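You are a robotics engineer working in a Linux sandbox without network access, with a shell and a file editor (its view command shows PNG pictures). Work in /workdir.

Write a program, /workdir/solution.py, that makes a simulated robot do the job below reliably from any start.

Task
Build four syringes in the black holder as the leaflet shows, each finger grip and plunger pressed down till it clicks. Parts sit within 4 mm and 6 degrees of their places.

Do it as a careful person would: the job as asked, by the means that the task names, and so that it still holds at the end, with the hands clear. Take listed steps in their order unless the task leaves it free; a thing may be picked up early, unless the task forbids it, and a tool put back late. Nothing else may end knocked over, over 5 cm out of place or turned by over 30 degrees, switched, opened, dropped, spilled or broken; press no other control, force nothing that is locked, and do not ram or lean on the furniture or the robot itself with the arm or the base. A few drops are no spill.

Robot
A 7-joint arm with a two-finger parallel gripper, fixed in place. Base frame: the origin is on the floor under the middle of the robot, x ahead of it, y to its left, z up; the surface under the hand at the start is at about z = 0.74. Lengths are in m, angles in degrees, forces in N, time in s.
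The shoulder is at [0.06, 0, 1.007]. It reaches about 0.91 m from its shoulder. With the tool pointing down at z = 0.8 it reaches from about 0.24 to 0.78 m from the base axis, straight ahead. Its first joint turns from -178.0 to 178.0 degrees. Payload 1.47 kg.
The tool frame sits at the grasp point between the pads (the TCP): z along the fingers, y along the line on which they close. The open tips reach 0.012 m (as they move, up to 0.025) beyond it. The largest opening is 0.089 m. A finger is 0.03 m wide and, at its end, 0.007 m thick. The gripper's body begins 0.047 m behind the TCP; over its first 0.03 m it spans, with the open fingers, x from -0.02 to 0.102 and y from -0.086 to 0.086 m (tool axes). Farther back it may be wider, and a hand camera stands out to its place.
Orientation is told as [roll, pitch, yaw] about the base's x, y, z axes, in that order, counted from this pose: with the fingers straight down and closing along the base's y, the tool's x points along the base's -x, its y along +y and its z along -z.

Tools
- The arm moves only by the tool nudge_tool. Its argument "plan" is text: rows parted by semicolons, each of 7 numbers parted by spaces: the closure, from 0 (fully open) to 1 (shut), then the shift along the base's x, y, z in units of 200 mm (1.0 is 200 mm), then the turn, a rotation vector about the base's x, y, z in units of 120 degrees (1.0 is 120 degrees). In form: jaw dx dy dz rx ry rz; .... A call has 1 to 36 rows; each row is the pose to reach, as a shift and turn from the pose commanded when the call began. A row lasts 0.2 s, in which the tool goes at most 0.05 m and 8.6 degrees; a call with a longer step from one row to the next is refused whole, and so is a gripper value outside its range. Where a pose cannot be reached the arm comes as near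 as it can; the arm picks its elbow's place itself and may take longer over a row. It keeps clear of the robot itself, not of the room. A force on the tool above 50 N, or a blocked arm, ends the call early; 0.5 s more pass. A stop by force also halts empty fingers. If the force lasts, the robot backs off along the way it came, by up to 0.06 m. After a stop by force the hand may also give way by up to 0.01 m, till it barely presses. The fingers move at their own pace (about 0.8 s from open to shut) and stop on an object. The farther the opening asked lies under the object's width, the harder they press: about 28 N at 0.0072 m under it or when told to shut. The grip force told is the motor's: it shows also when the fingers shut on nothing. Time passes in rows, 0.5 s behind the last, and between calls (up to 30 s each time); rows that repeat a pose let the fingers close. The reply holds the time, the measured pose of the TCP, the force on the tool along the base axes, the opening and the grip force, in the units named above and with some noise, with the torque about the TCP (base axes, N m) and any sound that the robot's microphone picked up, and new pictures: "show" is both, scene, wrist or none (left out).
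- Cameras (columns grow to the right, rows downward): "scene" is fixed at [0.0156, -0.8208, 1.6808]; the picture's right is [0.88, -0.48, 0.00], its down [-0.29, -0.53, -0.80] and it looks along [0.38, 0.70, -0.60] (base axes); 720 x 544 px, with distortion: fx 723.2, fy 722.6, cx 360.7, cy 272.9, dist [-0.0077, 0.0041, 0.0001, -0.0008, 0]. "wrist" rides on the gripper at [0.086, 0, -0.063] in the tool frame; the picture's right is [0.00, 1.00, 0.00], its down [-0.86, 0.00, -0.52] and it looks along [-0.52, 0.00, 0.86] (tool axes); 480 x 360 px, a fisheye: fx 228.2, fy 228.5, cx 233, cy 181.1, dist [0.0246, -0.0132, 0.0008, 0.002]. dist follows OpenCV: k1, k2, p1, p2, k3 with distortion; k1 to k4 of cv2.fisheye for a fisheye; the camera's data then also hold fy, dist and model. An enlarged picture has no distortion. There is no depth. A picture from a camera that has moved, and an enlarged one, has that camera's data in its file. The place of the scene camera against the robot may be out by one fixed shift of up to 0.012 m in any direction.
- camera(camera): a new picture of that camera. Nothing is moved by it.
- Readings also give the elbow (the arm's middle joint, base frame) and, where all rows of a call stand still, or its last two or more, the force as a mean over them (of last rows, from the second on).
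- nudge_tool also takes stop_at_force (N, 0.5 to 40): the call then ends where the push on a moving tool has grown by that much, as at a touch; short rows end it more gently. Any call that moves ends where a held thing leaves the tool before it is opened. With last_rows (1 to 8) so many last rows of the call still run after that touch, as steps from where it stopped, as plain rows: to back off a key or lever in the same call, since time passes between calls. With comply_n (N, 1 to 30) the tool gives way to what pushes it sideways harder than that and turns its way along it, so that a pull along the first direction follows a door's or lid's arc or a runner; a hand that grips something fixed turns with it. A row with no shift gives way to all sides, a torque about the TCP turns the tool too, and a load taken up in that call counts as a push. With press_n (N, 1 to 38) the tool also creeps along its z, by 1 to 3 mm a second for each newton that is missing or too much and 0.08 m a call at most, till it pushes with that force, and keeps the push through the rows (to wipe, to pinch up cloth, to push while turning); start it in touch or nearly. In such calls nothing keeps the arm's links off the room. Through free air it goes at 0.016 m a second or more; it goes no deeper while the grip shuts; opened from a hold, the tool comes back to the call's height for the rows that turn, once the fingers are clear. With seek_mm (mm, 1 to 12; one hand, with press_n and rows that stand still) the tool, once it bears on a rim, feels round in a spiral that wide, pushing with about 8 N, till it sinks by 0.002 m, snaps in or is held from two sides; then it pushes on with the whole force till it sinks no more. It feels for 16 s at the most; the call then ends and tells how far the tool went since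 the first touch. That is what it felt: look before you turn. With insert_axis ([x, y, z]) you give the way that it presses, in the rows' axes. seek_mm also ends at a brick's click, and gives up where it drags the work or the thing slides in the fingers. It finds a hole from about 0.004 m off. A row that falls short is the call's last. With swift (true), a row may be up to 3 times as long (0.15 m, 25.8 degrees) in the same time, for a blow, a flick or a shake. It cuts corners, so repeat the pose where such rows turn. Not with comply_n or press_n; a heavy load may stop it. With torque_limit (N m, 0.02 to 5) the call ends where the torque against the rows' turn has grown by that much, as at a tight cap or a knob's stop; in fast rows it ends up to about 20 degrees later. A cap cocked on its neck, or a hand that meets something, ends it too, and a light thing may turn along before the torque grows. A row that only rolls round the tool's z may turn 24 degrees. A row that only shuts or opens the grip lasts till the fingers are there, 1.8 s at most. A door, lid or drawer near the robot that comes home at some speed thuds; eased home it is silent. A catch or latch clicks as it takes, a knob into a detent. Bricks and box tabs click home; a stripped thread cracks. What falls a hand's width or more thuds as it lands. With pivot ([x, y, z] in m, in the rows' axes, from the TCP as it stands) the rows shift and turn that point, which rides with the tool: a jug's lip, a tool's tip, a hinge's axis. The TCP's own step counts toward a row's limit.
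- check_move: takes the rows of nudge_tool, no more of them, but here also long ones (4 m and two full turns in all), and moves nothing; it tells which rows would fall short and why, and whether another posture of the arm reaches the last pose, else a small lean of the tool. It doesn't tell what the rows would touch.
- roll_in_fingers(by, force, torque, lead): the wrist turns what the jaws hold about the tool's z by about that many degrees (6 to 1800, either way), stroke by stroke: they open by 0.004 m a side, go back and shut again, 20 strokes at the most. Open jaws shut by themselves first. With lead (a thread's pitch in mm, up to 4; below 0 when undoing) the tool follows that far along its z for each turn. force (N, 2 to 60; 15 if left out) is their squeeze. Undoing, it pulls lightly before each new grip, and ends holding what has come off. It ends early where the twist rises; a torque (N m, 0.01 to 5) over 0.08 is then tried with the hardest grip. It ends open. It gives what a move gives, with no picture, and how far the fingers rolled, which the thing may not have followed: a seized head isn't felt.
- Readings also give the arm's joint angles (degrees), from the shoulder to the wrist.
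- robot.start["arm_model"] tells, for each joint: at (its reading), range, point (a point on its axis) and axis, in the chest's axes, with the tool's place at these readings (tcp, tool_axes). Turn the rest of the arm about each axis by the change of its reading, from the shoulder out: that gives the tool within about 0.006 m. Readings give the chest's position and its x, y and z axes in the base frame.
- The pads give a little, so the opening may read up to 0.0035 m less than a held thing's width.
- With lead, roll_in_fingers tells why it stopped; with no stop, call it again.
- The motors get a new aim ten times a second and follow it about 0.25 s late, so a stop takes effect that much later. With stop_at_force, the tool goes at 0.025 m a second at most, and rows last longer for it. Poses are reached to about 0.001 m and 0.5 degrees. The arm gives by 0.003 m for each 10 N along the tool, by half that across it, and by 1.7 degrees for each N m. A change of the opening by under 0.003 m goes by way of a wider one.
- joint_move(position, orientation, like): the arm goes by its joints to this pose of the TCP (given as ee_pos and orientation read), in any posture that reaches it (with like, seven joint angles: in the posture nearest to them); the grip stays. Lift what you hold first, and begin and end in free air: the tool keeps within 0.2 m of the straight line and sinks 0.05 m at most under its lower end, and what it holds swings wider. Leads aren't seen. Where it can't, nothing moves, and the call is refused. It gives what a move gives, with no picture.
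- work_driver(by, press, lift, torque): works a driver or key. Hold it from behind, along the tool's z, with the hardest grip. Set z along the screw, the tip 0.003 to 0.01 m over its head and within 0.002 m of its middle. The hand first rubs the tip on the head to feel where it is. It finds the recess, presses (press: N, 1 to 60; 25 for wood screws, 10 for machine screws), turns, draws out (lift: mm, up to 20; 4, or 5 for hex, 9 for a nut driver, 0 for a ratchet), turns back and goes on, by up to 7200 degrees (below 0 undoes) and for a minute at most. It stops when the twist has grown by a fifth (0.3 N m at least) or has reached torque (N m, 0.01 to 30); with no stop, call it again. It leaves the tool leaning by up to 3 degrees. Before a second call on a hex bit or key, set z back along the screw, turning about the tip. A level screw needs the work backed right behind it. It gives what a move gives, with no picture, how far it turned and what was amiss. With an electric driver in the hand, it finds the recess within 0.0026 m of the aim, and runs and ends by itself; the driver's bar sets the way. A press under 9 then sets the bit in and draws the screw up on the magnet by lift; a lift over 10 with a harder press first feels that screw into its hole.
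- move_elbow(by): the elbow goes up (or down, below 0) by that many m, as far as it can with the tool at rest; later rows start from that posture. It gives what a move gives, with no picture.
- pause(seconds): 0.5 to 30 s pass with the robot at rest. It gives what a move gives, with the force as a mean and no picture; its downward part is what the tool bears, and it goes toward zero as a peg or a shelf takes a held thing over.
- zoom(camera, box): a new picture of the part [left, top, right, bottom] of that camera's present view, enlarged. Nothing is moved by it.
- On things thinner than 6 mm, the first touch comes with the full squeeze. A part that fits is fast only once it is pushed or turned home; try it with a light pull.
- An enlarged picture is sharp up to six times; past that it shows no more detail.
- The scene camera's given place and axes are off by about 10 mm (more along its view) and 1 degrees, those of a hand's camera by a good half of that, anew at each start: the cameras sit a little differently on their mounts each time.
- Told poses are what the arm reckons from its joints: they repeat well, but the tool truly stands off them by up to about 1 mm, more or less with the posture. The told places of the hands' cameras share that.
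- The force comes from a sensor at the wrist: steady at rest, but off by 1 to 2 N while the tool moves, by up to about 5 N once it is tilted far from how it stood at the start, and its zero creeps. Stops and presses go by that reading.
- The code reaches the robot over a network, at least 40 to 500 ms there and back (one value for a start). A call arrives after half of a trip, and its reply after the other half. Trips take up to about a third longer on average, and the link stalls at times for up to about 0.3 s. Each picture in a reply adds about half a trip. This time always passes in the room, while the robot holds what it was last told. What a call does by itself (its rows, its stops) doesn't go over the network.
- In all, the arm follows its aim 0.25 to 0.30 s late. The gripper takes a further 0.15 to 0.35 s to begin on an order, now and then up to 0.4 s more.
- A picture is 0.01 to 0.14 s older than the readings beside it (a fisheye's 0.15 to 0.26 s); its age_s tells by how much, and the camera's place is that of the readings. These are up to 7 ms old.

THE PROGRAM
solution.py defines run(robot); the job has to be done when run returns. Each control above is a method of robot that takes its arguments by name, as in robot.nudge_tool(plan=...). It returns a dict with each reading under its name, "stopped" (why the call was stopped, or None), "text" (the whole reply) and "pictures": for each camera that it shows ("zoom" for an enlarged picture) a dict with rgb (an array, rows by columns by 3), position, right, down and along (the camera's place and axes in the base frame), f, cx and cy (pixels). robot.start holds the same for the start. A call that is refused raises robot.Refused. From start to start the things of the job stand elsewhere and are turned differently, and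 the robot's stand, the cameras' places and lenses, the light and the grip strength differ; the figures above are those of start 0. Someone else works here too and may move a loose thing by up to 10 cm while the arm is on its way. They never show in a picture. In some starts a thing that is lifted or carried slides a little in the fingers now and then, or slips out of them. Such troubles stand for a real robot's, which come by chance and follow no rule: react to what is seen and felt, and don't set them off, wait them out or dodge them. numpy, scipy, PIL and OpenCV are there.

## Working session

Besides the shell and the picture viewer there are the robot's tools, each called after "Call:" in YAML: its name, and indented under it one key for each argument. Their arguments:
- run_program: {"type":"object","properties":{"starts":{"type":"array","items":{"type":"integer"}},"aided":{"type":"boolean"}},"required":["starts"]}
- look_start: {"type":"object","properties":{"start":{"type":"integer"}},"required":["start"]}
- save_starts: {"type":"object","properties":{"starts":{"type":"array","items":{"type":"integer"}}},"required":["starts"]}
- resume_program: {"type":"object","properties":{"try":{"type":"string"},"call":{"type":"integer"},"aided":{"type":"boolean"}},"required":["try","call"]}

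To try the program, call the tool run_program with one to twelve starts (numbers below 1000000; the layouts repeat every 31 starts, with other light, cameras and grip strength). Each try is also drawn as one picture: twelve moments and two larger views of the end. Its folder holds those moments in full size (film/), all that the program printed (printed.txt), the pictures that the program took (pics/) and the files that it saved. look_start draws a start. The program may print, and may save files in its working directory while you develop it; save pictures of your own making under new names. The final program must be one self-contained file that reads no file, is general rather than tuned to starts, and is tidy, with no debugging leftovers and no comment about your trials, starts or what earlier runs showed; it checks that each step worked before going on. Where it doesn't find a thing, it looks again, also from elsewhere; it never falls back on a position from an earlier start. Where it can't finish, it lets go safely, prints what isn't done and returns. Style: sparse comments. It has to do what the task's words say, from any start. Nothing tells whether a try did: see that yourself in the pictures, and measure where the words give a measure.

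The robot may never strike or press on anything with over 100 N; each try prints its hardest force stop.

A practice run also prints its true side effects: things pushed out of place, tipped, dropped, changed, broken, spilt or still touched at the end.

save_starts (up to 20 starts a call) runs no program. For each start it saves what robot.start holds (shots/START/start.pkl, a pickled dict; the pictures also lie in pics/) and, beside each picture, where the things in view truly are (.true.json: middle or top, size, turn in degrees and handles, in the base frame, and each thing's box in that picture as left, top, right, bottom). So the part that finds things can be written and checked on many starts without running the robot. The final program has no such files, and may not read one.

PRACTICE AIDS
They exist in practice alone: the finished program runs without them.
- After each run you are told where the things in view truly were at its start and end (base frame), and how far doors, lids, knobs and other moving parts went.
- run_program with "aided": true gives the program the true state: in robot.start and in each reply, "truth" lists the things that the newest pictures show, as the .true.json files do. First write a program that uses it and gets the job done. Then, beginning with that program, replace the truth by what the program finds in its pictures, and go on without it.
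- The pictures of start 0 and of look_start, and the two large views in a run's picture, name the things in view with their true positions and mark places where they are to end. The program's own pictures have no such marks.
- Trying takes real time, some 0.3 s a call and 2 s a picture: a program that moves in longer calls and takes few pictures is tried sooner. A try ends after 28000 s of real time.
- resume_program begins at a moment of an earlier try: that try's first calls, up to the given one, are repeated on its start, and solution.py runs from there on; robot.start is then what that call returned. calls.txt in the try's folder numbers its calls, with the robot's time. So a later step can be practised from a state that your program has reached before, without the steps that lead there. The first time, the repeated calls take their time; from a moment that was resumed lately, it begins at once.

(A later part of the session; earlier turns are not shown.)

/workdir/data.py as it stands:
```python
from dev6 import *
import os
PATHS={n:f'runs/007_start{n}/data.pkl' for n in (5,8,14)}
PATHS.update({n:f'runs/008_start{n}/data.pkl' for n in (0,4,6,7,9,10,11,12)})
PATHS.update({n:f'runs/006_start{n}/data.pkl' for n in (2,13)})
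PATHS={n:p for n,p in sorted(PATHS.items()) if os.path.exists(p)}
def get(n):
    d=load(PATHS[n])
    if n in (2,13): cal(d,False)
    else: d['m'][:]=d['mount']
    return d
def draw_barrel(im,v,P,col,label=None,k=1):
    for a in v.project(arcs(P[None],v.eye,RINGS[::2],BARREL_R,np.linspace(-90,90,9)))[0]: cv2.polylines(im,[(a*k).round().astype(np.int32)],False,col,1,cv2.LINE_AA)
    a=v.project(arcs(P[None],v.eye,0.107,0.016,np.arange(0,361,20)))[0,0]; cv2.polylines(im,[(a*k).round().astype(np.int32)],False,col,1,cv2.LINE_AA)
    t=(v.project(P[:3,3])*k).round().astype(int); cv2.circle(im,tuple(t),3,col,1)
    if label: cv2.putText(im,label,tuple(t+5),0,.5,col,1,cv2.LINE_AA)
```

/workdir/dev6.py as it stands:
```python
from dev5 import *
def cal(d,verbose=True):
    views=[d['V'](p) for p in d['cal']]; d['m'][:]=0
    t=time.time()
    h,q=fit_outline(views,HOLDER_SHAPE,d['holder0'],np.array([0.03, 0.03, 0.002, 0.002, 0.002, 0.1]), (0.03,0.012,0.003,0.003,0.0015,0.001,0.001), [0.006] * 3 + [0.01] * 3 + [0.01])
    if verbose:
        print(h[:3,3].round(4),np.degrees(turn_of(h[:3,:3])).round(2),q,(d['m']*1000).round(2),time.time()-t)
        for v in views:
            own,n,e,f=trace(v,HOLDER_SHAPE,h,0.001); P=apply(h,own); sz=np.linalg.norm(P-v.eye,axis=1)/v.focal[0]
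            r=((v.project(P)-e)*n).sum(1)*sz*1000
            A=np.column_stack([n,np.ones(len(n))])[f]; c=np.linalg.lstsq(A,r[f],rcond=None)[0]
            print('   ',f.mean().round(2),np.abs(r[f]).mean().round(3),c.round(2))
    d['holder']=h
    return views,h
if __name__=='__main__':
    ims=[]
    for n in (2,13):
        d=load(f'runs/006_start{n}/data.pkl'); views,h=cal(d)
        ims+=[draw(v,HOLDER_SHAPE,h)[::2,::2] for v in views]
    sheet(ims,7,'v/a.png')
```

```bash
cd /workdir; cat src/i_job.py; cat devtail.py devinject.py
```

```text
# ---------------------------------------------------------------- building

class Builder(Planner):
    def __init__(self, robot):
        super().__init__(robot)
        self.held = self.hold = None
        self.looked_over = False

    def gather(self, kind):
        """Makes sure of as many loose parts of a kind as are still needed."""
        for surveys in range(3):
            while True:
                parts = self.loose_of(kind)
                if sum(part.sure for part in parts) >= self.missing(kind):
                    self.loose = [part for part in self.loose if part.sure or part not in parts]
                    self.lost = [part for part in self.lost if not isinstance(part, kind)]
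                    return
                doubtful = [part for part in parts if not part.sure]
                if self.lost:
                    self.look_around(self.lost.pop())
                elif doubtful:
                    self.inspect(max(doubtful, key=lambda part: len(part.failed)))
                else:
                    break
            if parts and surveys:
                return
            self.survey([kind])
        raise Trouble(f"no {kind.name} is to be found")

    def carry(self, part, hold):
        self.held, self.hold = part, hold
        self.arm.load = np.zeros((0, 3)) if part is None else apply(hold.pose, part.hull)

    def holding(self):
        return self.held is not None and self.arm.width > 0.5 * self.hold.width

    def let_go(self, gape):
        self.arm.set_opening(gape)
        self.carry(None, None)
        self.arm.follow([backed(self.arm.aim, HOVER)], step=0.012)
        self.arm.rest()

    def look_again(self, part):
        before = part.points
        if not part.fit([self.arm.close_up(before, 0.012)], self.arm.table) or np.abs(part.points - before).max() > 0.006:
            part.sure = False
            raise Trouble(f"a {part.name} is not where it was")

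    def grasp(self, part, hold):
        arm, grasp = self.arm, np.linalg.inv(hold.pose)
        part.failed.append(part.pose @ grasp)
        self.mind()
        arm.set_opening(hold.gape)
        arm.travel(backed(part.pose @ grasp, HOVER))
        self.look_again(part)
        try:
            arm.go([backed(part.pose @ grasp, HOVER - 0.01), part.pose @ grasp], step=0.005, stop_at_force=4)
            arm.rest()
            self.look_again(part)
            arm.go([part.pose @ grasp], step=0.002, stop_at_force=4)
            arm.set_opening(0)
            if not hold.width - 0.005 < arm.width < hold.width + 0.003:
                raise Trouble(f"the fingers missed a {part.name}")
        except Trouble:
            part.sure = False
            self.let_go(hold.gape)
            raise
        self.carry(part, hold)
        part.failed.clear()

    def pick(self, part, hold):
        self.grasp(part, hold)
        self.loose.remove(part)
        self.mind()
        self.arm.go([shifted(self.arm.aim, 0.005 * Z)], step=0.003, stop_at_force=8)

    def tool_for(self, pose, shift):
        return shifted(pose, shift) @ np.linalg.inv(self.hold.pose)

    def height_over(self, goal):
        return (self.arm.pose @ self.hold.pose - goal)[2, 3]

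    def measure(self, also=()):
        """Measures how the part sits in the fingers; gives the picture."""
        arm, part = self.arm, self.held
        part.pose = arm.pose @ self.hold.pose
        view = arm.close_up(np.vstack([part.points, *also]), 0.012)
        if isinstance(part, Plunger):
            view.mask = "filled"
        pinch = arm.pose @ frame(0.014 * Z)
        swings = np.radians([(0, swing, 0) for swing in (-24, -16, -8, 8, 16, 24)] + [(-9, 0, 0), (9, 0, 0)])
        if not part.fit([view], None, pinch @ frame(axes=turn(swings)) @ np.linalg.inv(pinch) @ part.pose):
            raise Trouble(f"the {part.name} is hard to make out in the fingers")
        self.carry(part, self.hold._replace(pose=np.linalg.inv(arm.pose) @ part.pose))
        return view

    def mouth(self, socket, view):
        """How far the opening that takes the next part lies off its socket's axis."""
        for part in self.built[socket][-1:]:
            part.sure = part.fit_seated(view, self.arm.table, self.seat_of(type(part), socket))
            if not part.sure:
                raise Trouble(f"a {part.name} is not to be seen in its place")
            top = apply(part.pose, part.hull[:, 2].max() * Z)
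            return (top - apply(self.holder, socket * Y)) * (1, 1, 0)
        return 0 * Z

    def press_to(self, tools, force, step=0.0015):
        """Goes slowly through poses or to a touch; tells whether it touched."""
        stopped = self.arm.follow(tools, step=step, stop_at_force=force)
        if stopped and "force" not in stopped:
            raise Trouble(stopped)
        return bool(stopped)

    def push_home(self, goal, off):
        """Lowers the held part till it is home or stuck; tells whether it is caught in its seat."""
        part, clicks = self.held, self.arm.clicks
        if isinstance(part, Rod):
            ways = [off + (part.entry - 0.012) * Z, 0.004 * Z]
            ways = [self.tool_for(goal, way) for way in ways if way[2] < self.height_over(goal)]
            if ways and self.press_to(ways, 5, 0.004) and self.height_over(goal) > part.entry - part.play:
                return False
            off = 0 * Z
        for force in np.maximum((4, 7, 11), 2.5 + 1.5 * len(part.failed)).tolist():
            touched = self.press_to([self.tool_for(goal, off - 0.007 * Z)], force)
            if self.arm.clicks > clicks or (isinstance(part, Barrel) and touched and self.height_over(goal) < 0.003):
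                return True
            if self.height_over(goal) > part.entry - part.play:
                return False
        return True

    def leave(self, socket, clicks):
        """Lets go of the part in a socket and looks how it sits."""
        part = self.held
        part.pose = self.arm.pose @ self.hold.pose
        if part not in self.built[socket]:
            self.built[socket].append(part)
        self.built[socket][-1].sure = False
        self.let_go(self.hold.width + 0.01)
        part.clicked |= self.arm.clicks > clicks
        self.confirm(socket)

    def seat(self, socket, goal):
        arm, part = self.arm, self.held
        part.failed.append(goal)
        self.mind()
        arm.travel(self.tool_for(goal, (part.entry + part.rise) * Z))
        off = self.mouth(socket, self.measure([apply(goal, circle(0.025, part.entry + z, 8)) for z in (0, -0.02)]))
        clicks = arm.clicks
        try:
            arm.go([self.tool_for(goal, off + (part.entry + z) * Z) for z in (0.012, 0.004)], step=0.012)
            if not self.push_home(goal, off):
                self.press_to([shifted(arm.aim, (part.entry + 0.008 - self.height_over(goal)) * Z)], 10, 0.004)
                if arm.clicks == clicks:
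                    raise Trouble(f"a {part.name} did not go in")
                self.press_to([self.tool_for(goal, -0.002 * Z)], 3)
        except Trouble:
            arm.rest()
            if self.holding() and arm.clicks == clicks and self.height_over(goal) > part.entry - part.play:
                raise
        part.failed.clear()
        self.leave(socket, clicks)

    def astray(self, socket):
        """How far a socket's finger grip is off its place, and by how much it is turned."""
        pose, seat = self.built[socket][1].pose, self.seat_of(Grip, socket)
        return np.linalg.norm((pose - seat)[:2, 3]), abs(wrap(2 * (heading(pose[:3, 0]) - heading(seat[:3, 0])))) / 2

    def amiss(self, socket, slack=0.6):
        """The parts in a socket that have not clicked or sit askew."""
        stack = self.built[socket]
        askew = len(stack) > 1 and np.any(np.array(self.astray(socket)) > slack * np.array([0.004, np.radians(5.5)]))
        return [part for part in stack[:0:-1] if not part.clicked or (askew and part is stack[1])]

    def correct(self, socket, part):
        """Takes hold of a part in its socket, sets it straight and presses it home."""
        arm, kind = self.arm, type(part)
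        part.corrections += 1
        hold = next(self.picks(part, self.built[socket]), None)
        if hold is None:
            raise Trouble(f"a {part.name} in the holder cannot be reached")
        self.built[socket][-1].sure = False
        self.grasp(part, hold)
        clicks = arm.clicks
        try:
            goal = max((self.seat_of(kind, socket, spin) for spin in kind.spins), key=lambda s: s[:3, 0] @ part.pose[:3, 0])
            self.press_to([self.tool_for(goal, max(0.0005, self.height_over(goal)) * Z)], 8)
            if not part.clicked:
                self.push_home(goal, 0 * Z)
        finally:
            self.leave(socket, clicks)

    def set_aside(self):
        """Puts the held part down on a clear stretch of the table, if it can, where it is easy to take."""
        arm, part, places = self.arm, self.held, []
        for pose in itertools.islice(self.free_places(part, self.hold), 25):
            places.append(pose)
            if not self.open_sockets(type(part)) or self.handy(type(part)(pose)):
                places = [pose]
                break
        if not places:
            raise Trouble(f"there is no room to put a {part.name} down")
        self.mind()
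        arm.travel(self.tool_for(places[0], 0.03 * Z))
        with contextlib.suppress(Trouble):
            self.measure()
        self.press_to([self.tool_for(places[0], 0.006 * Z)], 4, 0.005)
        self.press_to([self.tool_for(places[0], -0.004 * Z)], 3)
        self.loose.append(type(part)(arm.pose @ self.hold.pose))
        self.loose[-1].failed.append(arm.pose)
        self.let_go(self.hold.width + 0.02)

    def put_down_here(self):
        self.press_to([shifted(self.arm.aim, (self.arm.table - self.arm.aim[2, 3]) * Z)], 3, 0.005)
        self.let_go(self.hold.width + 0.02)

    def clear_holder(self):
        """Moves away a grip that barrels in the holder would hem in; tells whether it did."""
        for grip in self.loose_of(Grip):
            if len(grip.failed) < 2 and self.cramped(grip) and next(self.picks(grip), None):
                if grip.sure:
                    self.pick(grip, next(self.picks(grip)))
                else:
                    self.inspect(grip)
                return True
        return False

    def take(self, kind):
        self.gather(kind)
        if kind is Barrel and self.clear_holder():
            return
        parts = sorted(self.loose_of(kind), key=lambda part: (len(part.failed), -round(part.pose[2, 2])))
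        for plan in (self.plan_pick, lambda part: next(self.picks(part), None)):
            for part in parts:
                hold = plan(part)
                if hold is not None:
                    return self.pick(part, hold)
        for part in parts:
            part.sure = False
        raise Trouble(f"no {kind.name} can be reached")

    def next_step(self):
        """The thing to do next, or None when all is done."""
        if self.holder is None:
            return self.calibrate
        if not self.surveys:
            return partial(self.survey, KINDS)
        kind = next((kind for kind in KINDS if self.missing(kind)), None)
        if self.held is not None:
            plan = type(self.held) is kind and len(self.held.failed) < 5 and self.plan_seat(self.held, self.hold)
            return partial(self.seat, *plan) if plan else self.set_aside
        for socket, stack in self.built.items():
            if stack and not stack[-1].sure:
                return partial(self.check, socket)
            for part in self.amiss(socket):
                if part.corrections < 3:
                    return partial(self.correct, socket, part)
        if kind is not None:
            return partial(self.take, kind)
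        return None if self.looked_over else self.look_over

    def look_over(self):
        self.looked_over = True
        for stack in self.built.values():
            stack[-1].sure = False

    def recover(self):
        self.arm.rest()
        if self.held is not None and not self.holding():
            self.held.pose = self.arm.pose @ self.hold.pose
            self.lost.append(self.held)
            self.carry(None, None)

    def attempt(self, step):
        """Does a step; tells whether it went well."""
        try:
            step()
        except (Trouble, self.arm.robot.Refused) as trouble:
            print(f"Setback: {trouble}.")
            self.recover()
            return False
        return True

    def build(self):
        setbacks = 0
        for _ in range(MAX_STEPS):
            step = self.next_step()
            if step is None or setbacks > MAX_SETBACKS:
                break
            setbacks += not self.attempt(step)
        for step in (self.set_aside, self.set_aside, self.put_down_here):
            if self.held is not None:
                self.attempt(step)
        self.mind()
        self.attempt(self.arm.unwind)

    def report(self):
        faults = [f"{self.missing(kind)} x {kind.name} not fitted" for kind in KINDS if self.missing(kind)]
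        faults += [f"a {part.name} is not properly seated" for socket in SOCKETS for part in self.amiss(socket, 1)]
        print("Not done: " + "; ".join(faults) + "." if faults else "All four syringes are built.")


def run(robot):
    builder = Builder(robot)
    builder.build()
    builder.report()


# ---- dev logging
import pickle as _pickle, time as _time, resource as _resource, traceback as _tb
_S = dict(n=0, v=0, truth=[], clock=0, q=[])
_calls = open('calls.log', 'w', buffering=1); _views = open('views.pkl', 'wb')
def _note(*a): print('## [%d t=%.0f]' % (_S['n'], _S['clock']), *a, file=_calls)
_print = print
def print(*a, **k):
    if k: return _print(*a, **k)
    _print('[%d t=%.0f]' % (_S['n'], _S['clock']), *a); _note(*a)
class _Rec:
    def __init__(s, robot): s._r = robot; s.start = robot.start; s.Refused = robot.Refused
    def __getattr__(s, name):
        def call(**kw):
            _S['n'] += 1
            try: r = getattr(s._r, name)(**kw)
            except s.Refused as e:
                print('REFUSED', name, e); raise
            if 'truth' in r: _S['truth'] = r['truth']
            _S['clock'] = r.get('clock', _S['clock'])
            print(_S['n'], name, kw['plan'].count(';') + 1 if 'plan' in kw else '', {k: v for k, v in kw.items() if k != 'plan'},
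                  *[r.get(k) for k in ('clock', 'ee_pos', 'orientation', 'wrist_force', 'width', 'joint angles', 'heard', 'stopped')], file=_calls)
            st = r.get('stopped') or ''
            if (st and 'as much as was asked' not in st) or r.get('heard') not in (None, 'snap'): print(name, st[:120], '| heard', r.get('heard'))
            return r
        return call
_view = Arm.view
def _v(self, picture):
    view = _view(self, picture); view.index = -1
    if picture.get('rgb') is not self.lens['rgb'] or picture is self.lens:
        view.index = _S['v']; _S['v'] += 1
        _pickle.dump(dict(call=_S['n'], picture=picture, tool=view.tool, width=view.width, mount=self.mount.copy(), truth=_S['truth']), _views); _views.flush()
    return view
Arm.view = _v
_NAMES = {'barrel': 'glass barrel', 'finger grip': 'finger grip', 'plunger': 'plunger'}
def _err(name, pose):
    mid = apply(pose, {'barrel': 0.0535, 'finger grip': 0.005, 'plunger': 0.055}[name] * Z)
    out = '%s tilt %.1f' % (mid.round(4), np.degrees(angle_between(pose[:3, 2], Z)))
    T = [t for t in _S['truth'] if t['name'] == _NAMES[name]]
    if T:
        t = min(T, key=lambda t: np.linalg.norm(t['centre'] - mid)); out += ' err %s ttilt %s' % (((mid - t['centre']) * 1000).round(), t['tilt'])
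    return out
def _wrap(owner, name, text, out=_note):
    f = owner[name] if isinstance(owner, dict) else getattr(owner, name)
    static = not isinstance(owner, dict) and isinstance(owner.__dict__.get(name), staticmethod)
    def g(*a, **k):
        r = f(*a, **k); t = text(r, *a, **k)
        if t: out(t)
        return r
    if isinstance(owner, dict): owner[name] = g
    else: setattr(owner, name, staticmethod(g) if static else g)
for _k in KINDS: _wrap(_k, 'refined', lambda r, *a: _S['q'].append(r[1]))
def _fit(r, self, views, table=None, guesses=()):
    _pickle.dump(dict(fit=self.name, views=[getattr(v, 'index', -1) for v in views], pose=self.pose, ok=r, table=table), _views)
    q, _S['q'] = _S['q'], []
    return '  fit %s v%s %s q=%.2f/%.2f %s' % (self.name, [getattr(v, 'index', -1) for v in views], 'ok' if r else 'NO', q[0], max(q), _err(self.name, self.pose))
for _k in KINDS: _wrap(_k, 'fit', _fit)
_wrap(globals(), 'seated_barrel', lambda r, view, p: '  seated v%s q=%.2f %s' % (view.index, r[1], _err('barrel', r[0])))
def _hold(h): return 'swing %.1f roll %.1f at %s w %.0f/%.0f' % (np.degrees(np.arctan2(-h.pose[0, 2], -h.pose[2, 2])), np.degrees(h.pose[1, 2]), (h.pose[:3, 3] * 1000).round(1), h.width * 1000, h.gape * 1000)
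_wrap(Builder, 'calibrate', lambda r, s: (_pickle.dump(dict(holder=s.holder, mount=s.arm.mount.copy()), _views), 'holder %s %.1f mount %s' % (s.holder[:3, 3].round(4), np.degrees(heading(s.holder[:3, 0])), (s.arm.mount * 1000).round(1)))[1])
_wrap(Builder, 'note_parts', lambda r, s, kind, *a: 'noted %s: %s' % (kind.name, ' '.join(str(p.middle.round(3)) + '*' * p.sure for p in s.loose_of(kind))))
_wrap(Builder, 'grasp', lambda r, s, p, h: 'PICKED %s %s width %.4f q %s' % (p.name, _hold(h), s.arm.width, np.degrees(s.arm.joints).round()))
_wrap(Builder, 'measure', lambda r, s, *a: '  in hand %s' % _hold(s.hold))
_wrap(Builder, 'mouth', lambda r, s, *a: '  mouth %s' % (r * 1000).round(1))
_wrap(Builder, 'push_home', lambda r, s, g, o: '  pushed %s height %.1f clicks %d' % (r, 1000 * s.height_over(g), s.arm.clicks))
_wrap(Builder, 'confirm', lambda r, s, y: 'CONFIRM %s %.3f sure %s clicked %s %s' % (s.built[y][-1].name, y, s.built[y][-1].sure, s.built[y][-1].clicked,
      'astray %.1f mm %.1f deg' % (s.astray(y)[0] * 1000, np.degrees(s.astray(y)[1])) if len(s.built[y]) > 1 else ''))
_wrap(Builder, 'set_aside', lambda r, s: 'ASIDE ' + s.loose[-1].name, print)
_wrap(Builder, 'correct', lambda r, s, y, p: 'CORRECTED %s astray %.1f mm %.1f deg' % (p.name, s.astray(y)[0] * 1000, np.degrees(s.astray(y)[1])), print)
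_wrap(Builder, 'look_around', lambda r, s, p: 'looked around for ' + p.name, print)
_wrap(Builder, 'survey', lambda r, s, k: 'surveyed again' if s.surveys > 1 else '', print)
_wrap(Mover, 'unwind', lambda r, s: 'unwound %s' % np.degrees(s.joints).round())
_run = run
def run(robot):
    rec = _Rec(robot); t = _time.time()
    try: _run(rec)
    except Exception: print('CRASH', _tb.format_exc()[-1500:])
    print('real', round(_time.time() - t), 'cpu', round(_time.process_time()), 'pics', _S['v'], 'MB', _resource.getrusage(0).ru_maxrss // 1000)


# ---- dev fault injection
import zlib as _zlib
_done = set()
_pick, _push, _init = Builder.pick, Builder.push_home, Builder.__init__
def _init2(s, robot):
    _init(s, robot); _S['rng'] = np.random.default_rng(_zlib.crc32(np.asarray(robot.start['pictures']['wrist']['rgb']).tobytes()))
def _pick2(s, part, hold):
    _pick(s, part, hold)
    if 'drop' + part.name not in _done and part.name in _DROP:
        _done.add('drop' + part.name); rng = _S['rng']; arm = s.arm
        up = rng.uniform(0.04, 0.12)
        arm.go([shifted(arm.aim, up * Z)], step=0.02)
        arm.go([arm.drawn_in(arm.aim, 0.08 if isinstance(part, Plunger) else 0.01)], step=0.02)
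        print('INJECT drop', part.name, round(up, 3))
        arm.set_opening(hold.width + 0.012); arm.set_opening(0)
        raise Trouble('injected')
def _push2(s, goal, off):
    part = s.held
    if not isinstance(part, Barrel) and not part.corrections and _SEAT:
        n = sum(k.startswith('seat' + part.name) for k in _done); _done.add('seat%s%d' % (part.name, n))
        if isinstance(part, Grip) and n == 0:
            print('INJECT yaw'); goal = goal @ frame(axes=turn(np.radians(4.8) * Z)); s.arm.go([s.tool_for(goal, off + 0.009 * Z)])
        if isinstance(part, Grip) and n == 1:
            print('INJECT grip left loose'); s.press_to([s.tool_for(goal, off + 0.0055 * Z)], 2); return True
        if isinstance(part, Plunger) and n == 0:
            print('INJECT plunger left high'); s.press_to([s.tool_for(goal, off + (part.entry - 0.012) * Z), s.tool_for(goal, 0.04 * Z)], 5, 0.004); return True
    return _push(s, goal, off)
Builder.pick, Builder.push_home, Builder.__init__ = _pick2, _push2, _init2
```

```bash
cd /workdir; cat dev35.py rv.py; grep -n "^## " runs/012_start45/calls.log | awk -F'[][ ]+' '{ if ($2>=360 && $2<=400) print }' | cut -c1-170 | head -40
```

```text
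from rv import *
up=[];dn=[]
for d in sorted(glob.glob('runs/01[12]_start*')):
    V,F,info=rv(d[5:])
    for f in F:
        if f['fit']!='finger grip' or not f['ok'] or f['table'] is None or f['pose'][2,3]>0.77: continue
        v=V[f['views'][-1]]; P=f['pose']
        T=[t for t in v.truth if t['name']=='finger grip']
        t=min(T,key=lambda t:np.linalg.norm(t['centre']-P[:3,3]))
        a,b=(v.read('orange',v.project(apply(P,circle(0.0075,z)))).mean() for z in (0.0075,0.0025))
        (up if t['tilt']<90 else dn).append(a-b)
print(len(up),np.round(np.percentile(up,[0,50,95,100]),2),len(dn),np.round(np.percentile(dn,[0,5,50,100]),2))
from data import *
for f in sorted(glob.glob('/workdir/src/[f-i]_*.py')): exec(compile(open(f).read(), f, 'exec'))
def rv(run):
    V=[];F=[];info={}
    with open(f'/workdir/runs/{run}/views.pkl','rb') as f:
        while True:
            try: d=pickle.load(f)
            except Exception: break
            if 'picture' in d:
                v=View(d['picture'],d['mount'],d['tool'],d['width']); v.truth=d['truth']; v.call=d['call']; V.append(v)
            elif 'fit' in d: F.append(d)
            else: info.update(d)
    return V,F,info
KIND={k.name:k for k in KINDS}
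def overlay(v,name,P):
    im=np.ascontiguousarray(v.rgb.copy())
    if name=='barrel': draw_barrel(im,v,P,(255,0,0)); return im
    return draw(v,GRIP_SHAPE if name=='finger grip' else PLUNGER_SHAPE,P,img=im)
if __name__=='__main__':
    V,F,info=rv(sys.argv[1]); ims=[]; idx=[int(a) for a in sys.argv[2:]]
    for i in idx:
        fs=[f for f in F if i in f['views']]; im=overlay(V[i],fs[0]['fit'],fs[0]['pose']) if fs else V[i].rgb
        ims.append(cv2.resize(im,None,fx=400/max(im.shape),fy=400/max(im.shape),interpolation=cv2.INTER_AREA))
    sheet(ims,min(4,len(ims)),'v/a.png',idx)
463:## [362 t=670]   fit finger grip v[118] ok q=1.00/1.00 [ 0.4314 -0.3145  0.7469] tilt 2.8 err [0. 0. 2.] ttilt 0
467:## [365 t=674]   fit finger grip v[119] ok q=0.97/0.97 [ 0.4312 -0.3143  0.7454] tilt 3.2 err [0. 1. 0.] ttilt 0
470:## [367 t=678] PICKED finger grip swing -28.0 roll 0.0 at [-10.3   0.   27. ] w 39/49 width 0.0388 q [  8.  25. -48. 138. -57.   4. 106.]
475:## [371 t=688]   fit finger grip v[120] ok q=0.99/0.99 [ 0.4863 -0.3455  0.9292] tilt 2.5 err [0. 1. 0.] ttilt 3
476:## [371 t=688]   in hand swing -30.2 roll -1.4 at [-10.1   0.3  28.4] w 39/49
477:## [371 t=688]   seated v120 q=0.26 [ 0.4847 -0.3461  0.8016] tilt 0.4 err [-0. -0.  1.] ttilt 0
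478:## [371 t=688] Setback: a barrel is not to be seen in its place.
483:## [375 t=694]   fit finger grip v[121] ok q=0.99/0.99 [ 0.5305 -0.3008  0.9298] tilt 0.7 err [ 1.  0. -0.] ttilt 1
484:## [375 t=694]   in hand swing -30.5 roll -1.9 at [-10.3   0.6  28.1] w 39/49
485:## [375 t=694]   seated v121 q=0.25 [ 0.5308 -0.3007  0.8016] tilt 0.5 err [-0.  0.  1.] ttilt 0
486:## [375 t=694] Setback: a barrel is not to be seen in its place.
491:## [379 t=699]   fit finger grip v[122] ok q=0.98/0.98 [ 0.6657 -0.1655  0.9299] tilt 0.5 err [-0.  0. -0.] ttilt 0
492:## [379 t=699]   in hand swing -30.2 roll -1.9 at [-10.3   0.5  28.7] w 39/49
493:## [379 t=699]   seated v122 q=0.26 [ 0.6657 -0.1665  0.8016] tilt 0.4 err [-0. -0. -0.] ttilt 0
494:## [379 t=699] Setback: a barrel is not to be seen in its place.
500:## [384 t=708]   fit finger grip v[123] ok q=0.96/0.96 [0.4571 0.0216 0.7757] tilt 0.3 err [ 0.  1. -0.] ttilt 0
501:## [384 t=708]   in hand swing -30.5 roll -1.9 at [-10.2   0.5  28.4] w 39/49
507:## [389 t=717] ASIDE finger grip
511:## [392 t=725]   seated v124 q=0.61 [ 0.4853 -0.346   0.8016] tilt 0.3 err [0. 0. 1.] ttilt 0
512:## [392 t=725] CONFIRM barrel -0.160 sure True clicked False 
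516:## [395 t=729]   seated v125 q=0.71 [ 0.5313 -0.3003  0.8016] tilt 0.2 err [0. 1. 1.] ttilt 0
517:## [395 t=729] CONFIRM barrel -0.095 sure True clicked False 
521:## [398 t=733]   seated v126 q=0.61 [ 0.6656 -0.1657  0.8016] tilt 0.5 err [-0.  0. -0.] ttilt 0
522:## [398 t=733] CONFIRM barrel 0.095 sure True clicked False 
```

```bash
cd /workdir; for s in 37 38; do echo == $s; grep "^## " runs/012_start$s/calls.log | awk '/INJECT drop plunger/{f=1} f{print; n++} n>32{exit}' | cut -c1-190; done
```

```text
== 37
## [1143 t=1897] INJECT drop plunger 0.103
## [1144 t=1898] nudge_tool  | heard thud
## [1145 t=1900] Setback: injected.
## [1167 t=1917] noted plunger: [ 0.651 -0.2    0.806]* [ 0.721 -0.332  0.807]* [ 0.674 -0.244  0.806]* [ 0.621 -0.23   0.806] [ 0.619 -0.281  0.806] [ 0.693 -0.348  0.806] [ 0.757 -0.403  0
## [1167 t=1917] looked around for plunger
## [1170 t=1923]   fit plunger v[548] NO q=0.00/0.00 [ 0.6205 -0.2296  0.8073] tilt 0.0 err [-4. 24. 12.] ttilt 0
## [1174 t=1932]   fit plunger v[548, 549] NO q=0.00/0.00 [ 0.6205 -0.2296  0.8073] tilt 0.0 err [-4. 24. 12.] ttilt 0
## [1177 t=1936]   fit plunger v[550] NO q=0.00/0.00 [ 0.619  -0.2807  0.8073] tilt 0.0 err [ -6. -27.  12.] ttilt 0
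## [1180 t=1943]   fit plunger v[550, 551] NO q=0.00/0.00 [ 0.619  -0.2807  0.8073] tilt 0.0 err [ -6. -27.  12.] ttilt 0
## [1184 t=1953]   fit plunger v[552] NO q=0.00/0.00 [ 0.6932 -0.3478  0.8073] tilt 0.0 err [-28. -16.   0.] ttilt 0
## [1188 t=1964]   fit plunger v[552, 553] NO q=0.00/0.00 [ 0.6932 -0.3478  0.8073] tilt 0.0 err [-28. -16.   0.] ttilt 0
## [1192 t=1976]   fit plunger v[554] NO q=0.10/0.10 [ 0.7574 -0.4041  0.7504] tilt 88.9 err [ 36. -72. -57.] ttilt 0
## [1196 t=1987]   fit plunger v[554, 555] NO q=0.10/0.10 [ 0.7574 -0.4041  0.7504] tilt 88.9 err [ 36. -72. -57.] ttilt 0
## [1199 t=1991]   fit plunger v[556] NO q=0.00/0.00 [ 0.6538 -0.2752  0.8073] tilt 0.0 err [-19. -31.   0.] ttilt 0
## [1203 t=2001]   fit plunger v[556, 557] NO q=0.00/0.00 [ 0.6538 -0.2752  0.8073] tilt 0.0 err [-19. -31.   0.] ttilt 0
## [1206 t=2005]   fit plunger v[558] NO q=0.23/0.23 [ 0.776  -0.2954  0.7528] tilt 85.2 err [ 55.  37. -54.] ttilt 0
## [1210 t=2016]   fit plunger v[558, 559] NO q=0.28/0.28 [ 0.776  -0.2954  0.7528] tilt 85.2 err [ 55.  37. -54.] ttilt 0
## [1213 t=2020]   fit plunger v[560] NO q=0.19/0.19 [ 0.641  -0.304   0.7522] tilt 85.6 err [ 16. -50. -43.] ttilt 0
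## [1217 t=2030]   fit plunger v[560, 561] NO q=0.10/0.11 [ 0.641  -0.304   0.7522] tilt 85.6 err [ 16. -50. -43.] ttilt 0
## [1220 t=2034]   fit plunger v[562] NO q=0.21/0.30 [ 0.6401 -0.2021  0.7542] tilt 84.7 err [-10.  -3. -53.] ttilt 0
## [1223 t=2041]   fit plunger v[562, 563] NO q=0.12/0.15 [ 0.6401 -0.2021  0.7542] tilt 84.7 err [-10.  -3. -53.] ttilt 0
## [1239 t=2075] noted plunger: [ 0.651 -0.2    0.806]* [ 0.721 -0.332  0.807]* [ 0.674 -0.244  0.806]* [ 0.619 -0.251  0.806] [ 0.688 -0.26   0.751] [ 0.617 -0.209  0.806] [ 0.718 -0.195  0
## [1239 t=2075] surveyed again
## [1242 t=2084]   fit plunger v[569] NO q=0.00/0.00 [ 0.6186 -0.251   0.8073] tilt 0.0 err [-6.  3. 12.] ttilt 0
## [1245 t=2092]   fit plunger v[569, 570] NO q=0.00/0.00 [ 0.6186 -0.251   0.8073] tilt 0.0 err [-6.  3. 12.] ttilt 0
## [1248 t=2097]   fit plunger v[571] NO q=0.17/0.24 [ 0.6862 -0.2599  0.7509] tilt 87.6 err [ 13. -16. -56.] ttilt 0
## [1252 t=2107]   fit plunger v[571, 572] NO q=0.08/0.20 [ 0.6862 -0.2599  0.7509] tilt 87.6 err [ 13. -16. -56.] ttilt 0
## [1255 t=2111]   fit plunger v[573] NO q=0.00/0.00 [ 0.6175 -0.2093  0.8073] tilt 0.0 err [-33. -10.   0.] ttilt 0
## [1259 t=2120]   fit plunger v[573, 574] NO q=0.00/0.00 [ 0.6175 -0.2093  0.8073] tilt 0.0 err [-33. -10.   0.] ttilt 0
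## [1262 t=2124]   fit plunger v[575] NO q=0.00/0.08 [ 0.7163 -0.1952  0.7549] tilt 85.0 err [ 43.  49. -52.] ttilt 0
## [1266 t=2135]   fit plunger v[575, 576] NO q=0.07/0.07 [ 0.7163 -0.1952  0.7549] tilt 85.0 err [ 43.  49. -52.] ttilt 0
## [1269 t=2138]   fit plunger v[577] NO q=0.02/0.05 [ 0.648  -0.2602  0.7509] tilt 88.0 err [ 23.  -6. -44.] ttilt 0
## [1273 t=2147]   fit plunger v[577, 578] NO q=0.05/0.14 [ 0.648  -0.2602  0.7509] tilt 88.0 err [ 23.  -6. -44.] ttilt 0
== 38
## [401 t=686] INJECT drop plunger 0.09
## [402 t=688] nudge_tool  | heard thud
## [403 t=690] Setback: injected.
## [422 t=702] noted plunger: [ 0.62  -0.135  0.805]* [ 0.626 -0.184  0.806]* [ 0.633 -0.234  0.806]* [ 0.532 -0.096  0.805] [ 0.562 -0.069  0.805] [ 0.604 -0.202  0.805] [ 0.65  -0.163  0.8
## [422 t=702] looked around for plunger
## [425 t=708]   fit plunger v[137] NO q=0.00/0.00 [ 0.5315 -0.0964  0.8069] tilt 0.0 err [ -1. -23.  12.] ttilt 0
## [428 t=713]   fit plunger v[137, 138] NO q=0.00/0.00 [ 0.5315 -0.0964  0.8069] tilt 0.0 err [ -1. -23.  12.] ttilt 0
## [431 t=717]   fit plunger v[139] NO q=0.00/0.00 [ 0.562  -0.0694  0.8069] tilt 0.0 err [29.  4. 12.] ttilt 0
## [434 t=722]   fit plunger v[139, 140] NO q=0.00/0.00 [ 0.562  -0.0694  0.8069] tilt 0.0 err [29.  4. 12.] ttilt 0
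## [437 t=726]   fit plunger v[141] NO q=0.00/0.00 [ 0.6043 -0.2021  0.8069] tilt 0.0 err [-22. -18.  -0.] ttilt 0
## [440 t=732]   fit plunger v[141, 142] NO q=0.00/0.00 [ 0.6043 -0.2021  0.8069] tilt 0.0 err [-22. -18.  -0.] ttilt 0
## [443 t=735]   fit plunger v[143] NO q=0.00/0.00 [ 0.6497 -0.1631  0.8069] tilt 0.0 err [24. 21. -0.] ttilt 0
## [447 t=744]   fit plunger v[143, 144] NO q=0.00/0.00 [ 0.6497 -0.1631  0.8069] tilt 0.0 err [24. 21. -0.] ttilt 0
## [450 t=749]   fit plunger v[145] NO q=0.12/0.12 [ 0.5494 -0.0185  0.7515] tilt 88.3 err [ 16.  54. -43.] ttilt 0
## [453 t=755]   fit plunger v[145, 146] NO q=0.09/0.09 [ 0.5494 -0.0185  0.7515] tilt 88.3 err [ 16.  54. -43.] ttilt 0
## [456 t=760]   fit plunger v[147] NO q=0.03/0.38 [ 0.6356 -0.2408  0.7522] tilt 88.7 err [  3.  -8. -55.] ttilt 0
## [459 t=766]   fit plunger v[147, 148] NO q=0.01/0.18 [ 0.6356 -0.2408  0.7522] tilt 88.7 err [  3.  -8. -55.] ttilt 0
## [462 t=770]   fit plunger v[149] NO q=0.06/0.09 [ 0.5985 -0.2173  0.7509] tilt 88.0 err [-34.  16. -56.] ttilt 0
## [465 t=777]   fit plunger v[149, 150] NO q=0.13/0.13 [ 0.5985 -0.2173  0.7509] tilt 88.0 err [-34.  16. -56.] ttilt 0
## [468 t=781]   fit plunger v[151] NO q=0.06/0.06 [ 0.6624 -0.1587  0.7505] tilt 88.2 err [ 36.  25. -56.] ttilt 0
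## [471 t=787]   fit plunger v[151, 152] NO q=0.05/0.05 [ 0.6624 -0.1587  0.7505] tilt 88.2 err [ 36.  25. -56.] ttilt 0
## [487 t=820] noted plunger: [ 0.62  -0.135  0.805]* [ 0.626 -0.184  0.806]* [ 0.633 -0.234  0.806]* [ 0.53  -0.072  0.805] [ 0.687 -0.186  0.754] [ 0.696 -0.249  0.754] [ 0.598 -0.226  0.8
## [487 t=820] surveyed again
## [490 t=829]   fit plunger v[158] NO q=0.00/0.00 [ 0.5301 -0.072   0.8069] tilt 0.0 err [-3.  1. 12.] ttilt 0
## [493 t=835]   fit plunger v[158, 159] NO q=0.00/0.00 [ 0.5301 -0.072   0.8069] tilt 0.0 err [-3.  1. 12.] ttilt 0
## [496 t=840]   fit plunger v[160] NO q=0.04/0.06 [ 0.686  -0.1858  0.7544] tilt 85.6 err [ 60.  -2. -53.] ttilt 0
## [500 t=848]   fit plunger v[160, 161] NO q=0.02/0.08 [ 0.686  -0.1858  0.7544] tilt 85.6 err [ 60.  -2. -53.] ttilt 0
## [503 t=852]   fit plunger v[162] NO q=0.04/0.07 [ 0.6948 -0.2491  0.7538] tilt 84.2 err [ 62. -16. -53.] ttilt 0
## [507 t=863]   fit plunger v[162, 163] NO q=0.04/0.04 [ 0.6948 -0.2491  0.7538] tilt 84.2 err [ 62. -16. -53.] ttilt 0
## [510 t=867]   fit plunger v[164] NO q=0.00/0.00 [ 0.5984 -0.2259  0.8069] tilt 0.0 err [-35.   7.  -0.] ttilt 0
## [513 t=874]   fit plunger v[164, 165] NO q=0.00/0.00 [ 0.5984 -0.2259  0.8069] tilt 0.0 err [-35.   7.  -0.] ttilt 0
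## [516 t=879]   fit plunger v[166] NO q=0.00/0.00 [ 0.7193 -0.2872  0.7513] tilt 87.3 err [ 86. -54. -56.] ttilt 0
## [520 t=890]   fit plunger v[166, 167] NO q=0.00/0.00 [ 0.7193 -0.2872  0.7513] tilt 87.3 err [ 86. -54. -56.] ttilt 0
```

```bash
cd /workdir; python3 rv.py 012_start45 120 121 122 124; cat data.py | head -60
```

```text
from dev6 import *
import os
PATHS={n:f'runs/007_start{n}/data.pkl' for n in (5,8,14)}
PATHS.update({n:f'runs/008_start{n}/data.pkl' for n in (0,4,6,7,9,10,11,12)})
PATHS.update({n:f'runs/006_start{n}/data.pkl' for n in (2,13)})
PATHS={n:p for n,p in sorted(PATHS.items()) if os.path.exists(p)}
def get(n):
    d=load(PATHS[n])
    if n in (2,13): cal(d,False)
    else: d['m'][:]=d['mount']
    return d
def draw_barrel(im,v,P,col,label=None,k=1):
    for a in v.project(arcs(P[None],v.eye,RINGS[::2],BARREL_R,np.linspace(-90,90,9)))[0]: cv2.polylines(im,[(a*k).round().astype(np.int32)],False,col,1,cv2.LINE_AA)
    a=v.project(arcs(P[None],v.eye,0.107,0.016,np.arange(0,361,20)))[0,0]; cv2.polylines(im,[(a*k).round().astype(np.int32)],False,col,1,cv2.LINE_AA)
    t=(v.project(P[:3,3])*k).round().astype(int); cv2.circle(im,tuple(t),3,col,1)
    if label: cv2.putText(im,label,tuple(t+5),0,.5,col,1,cv2.LINE_AA)
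```

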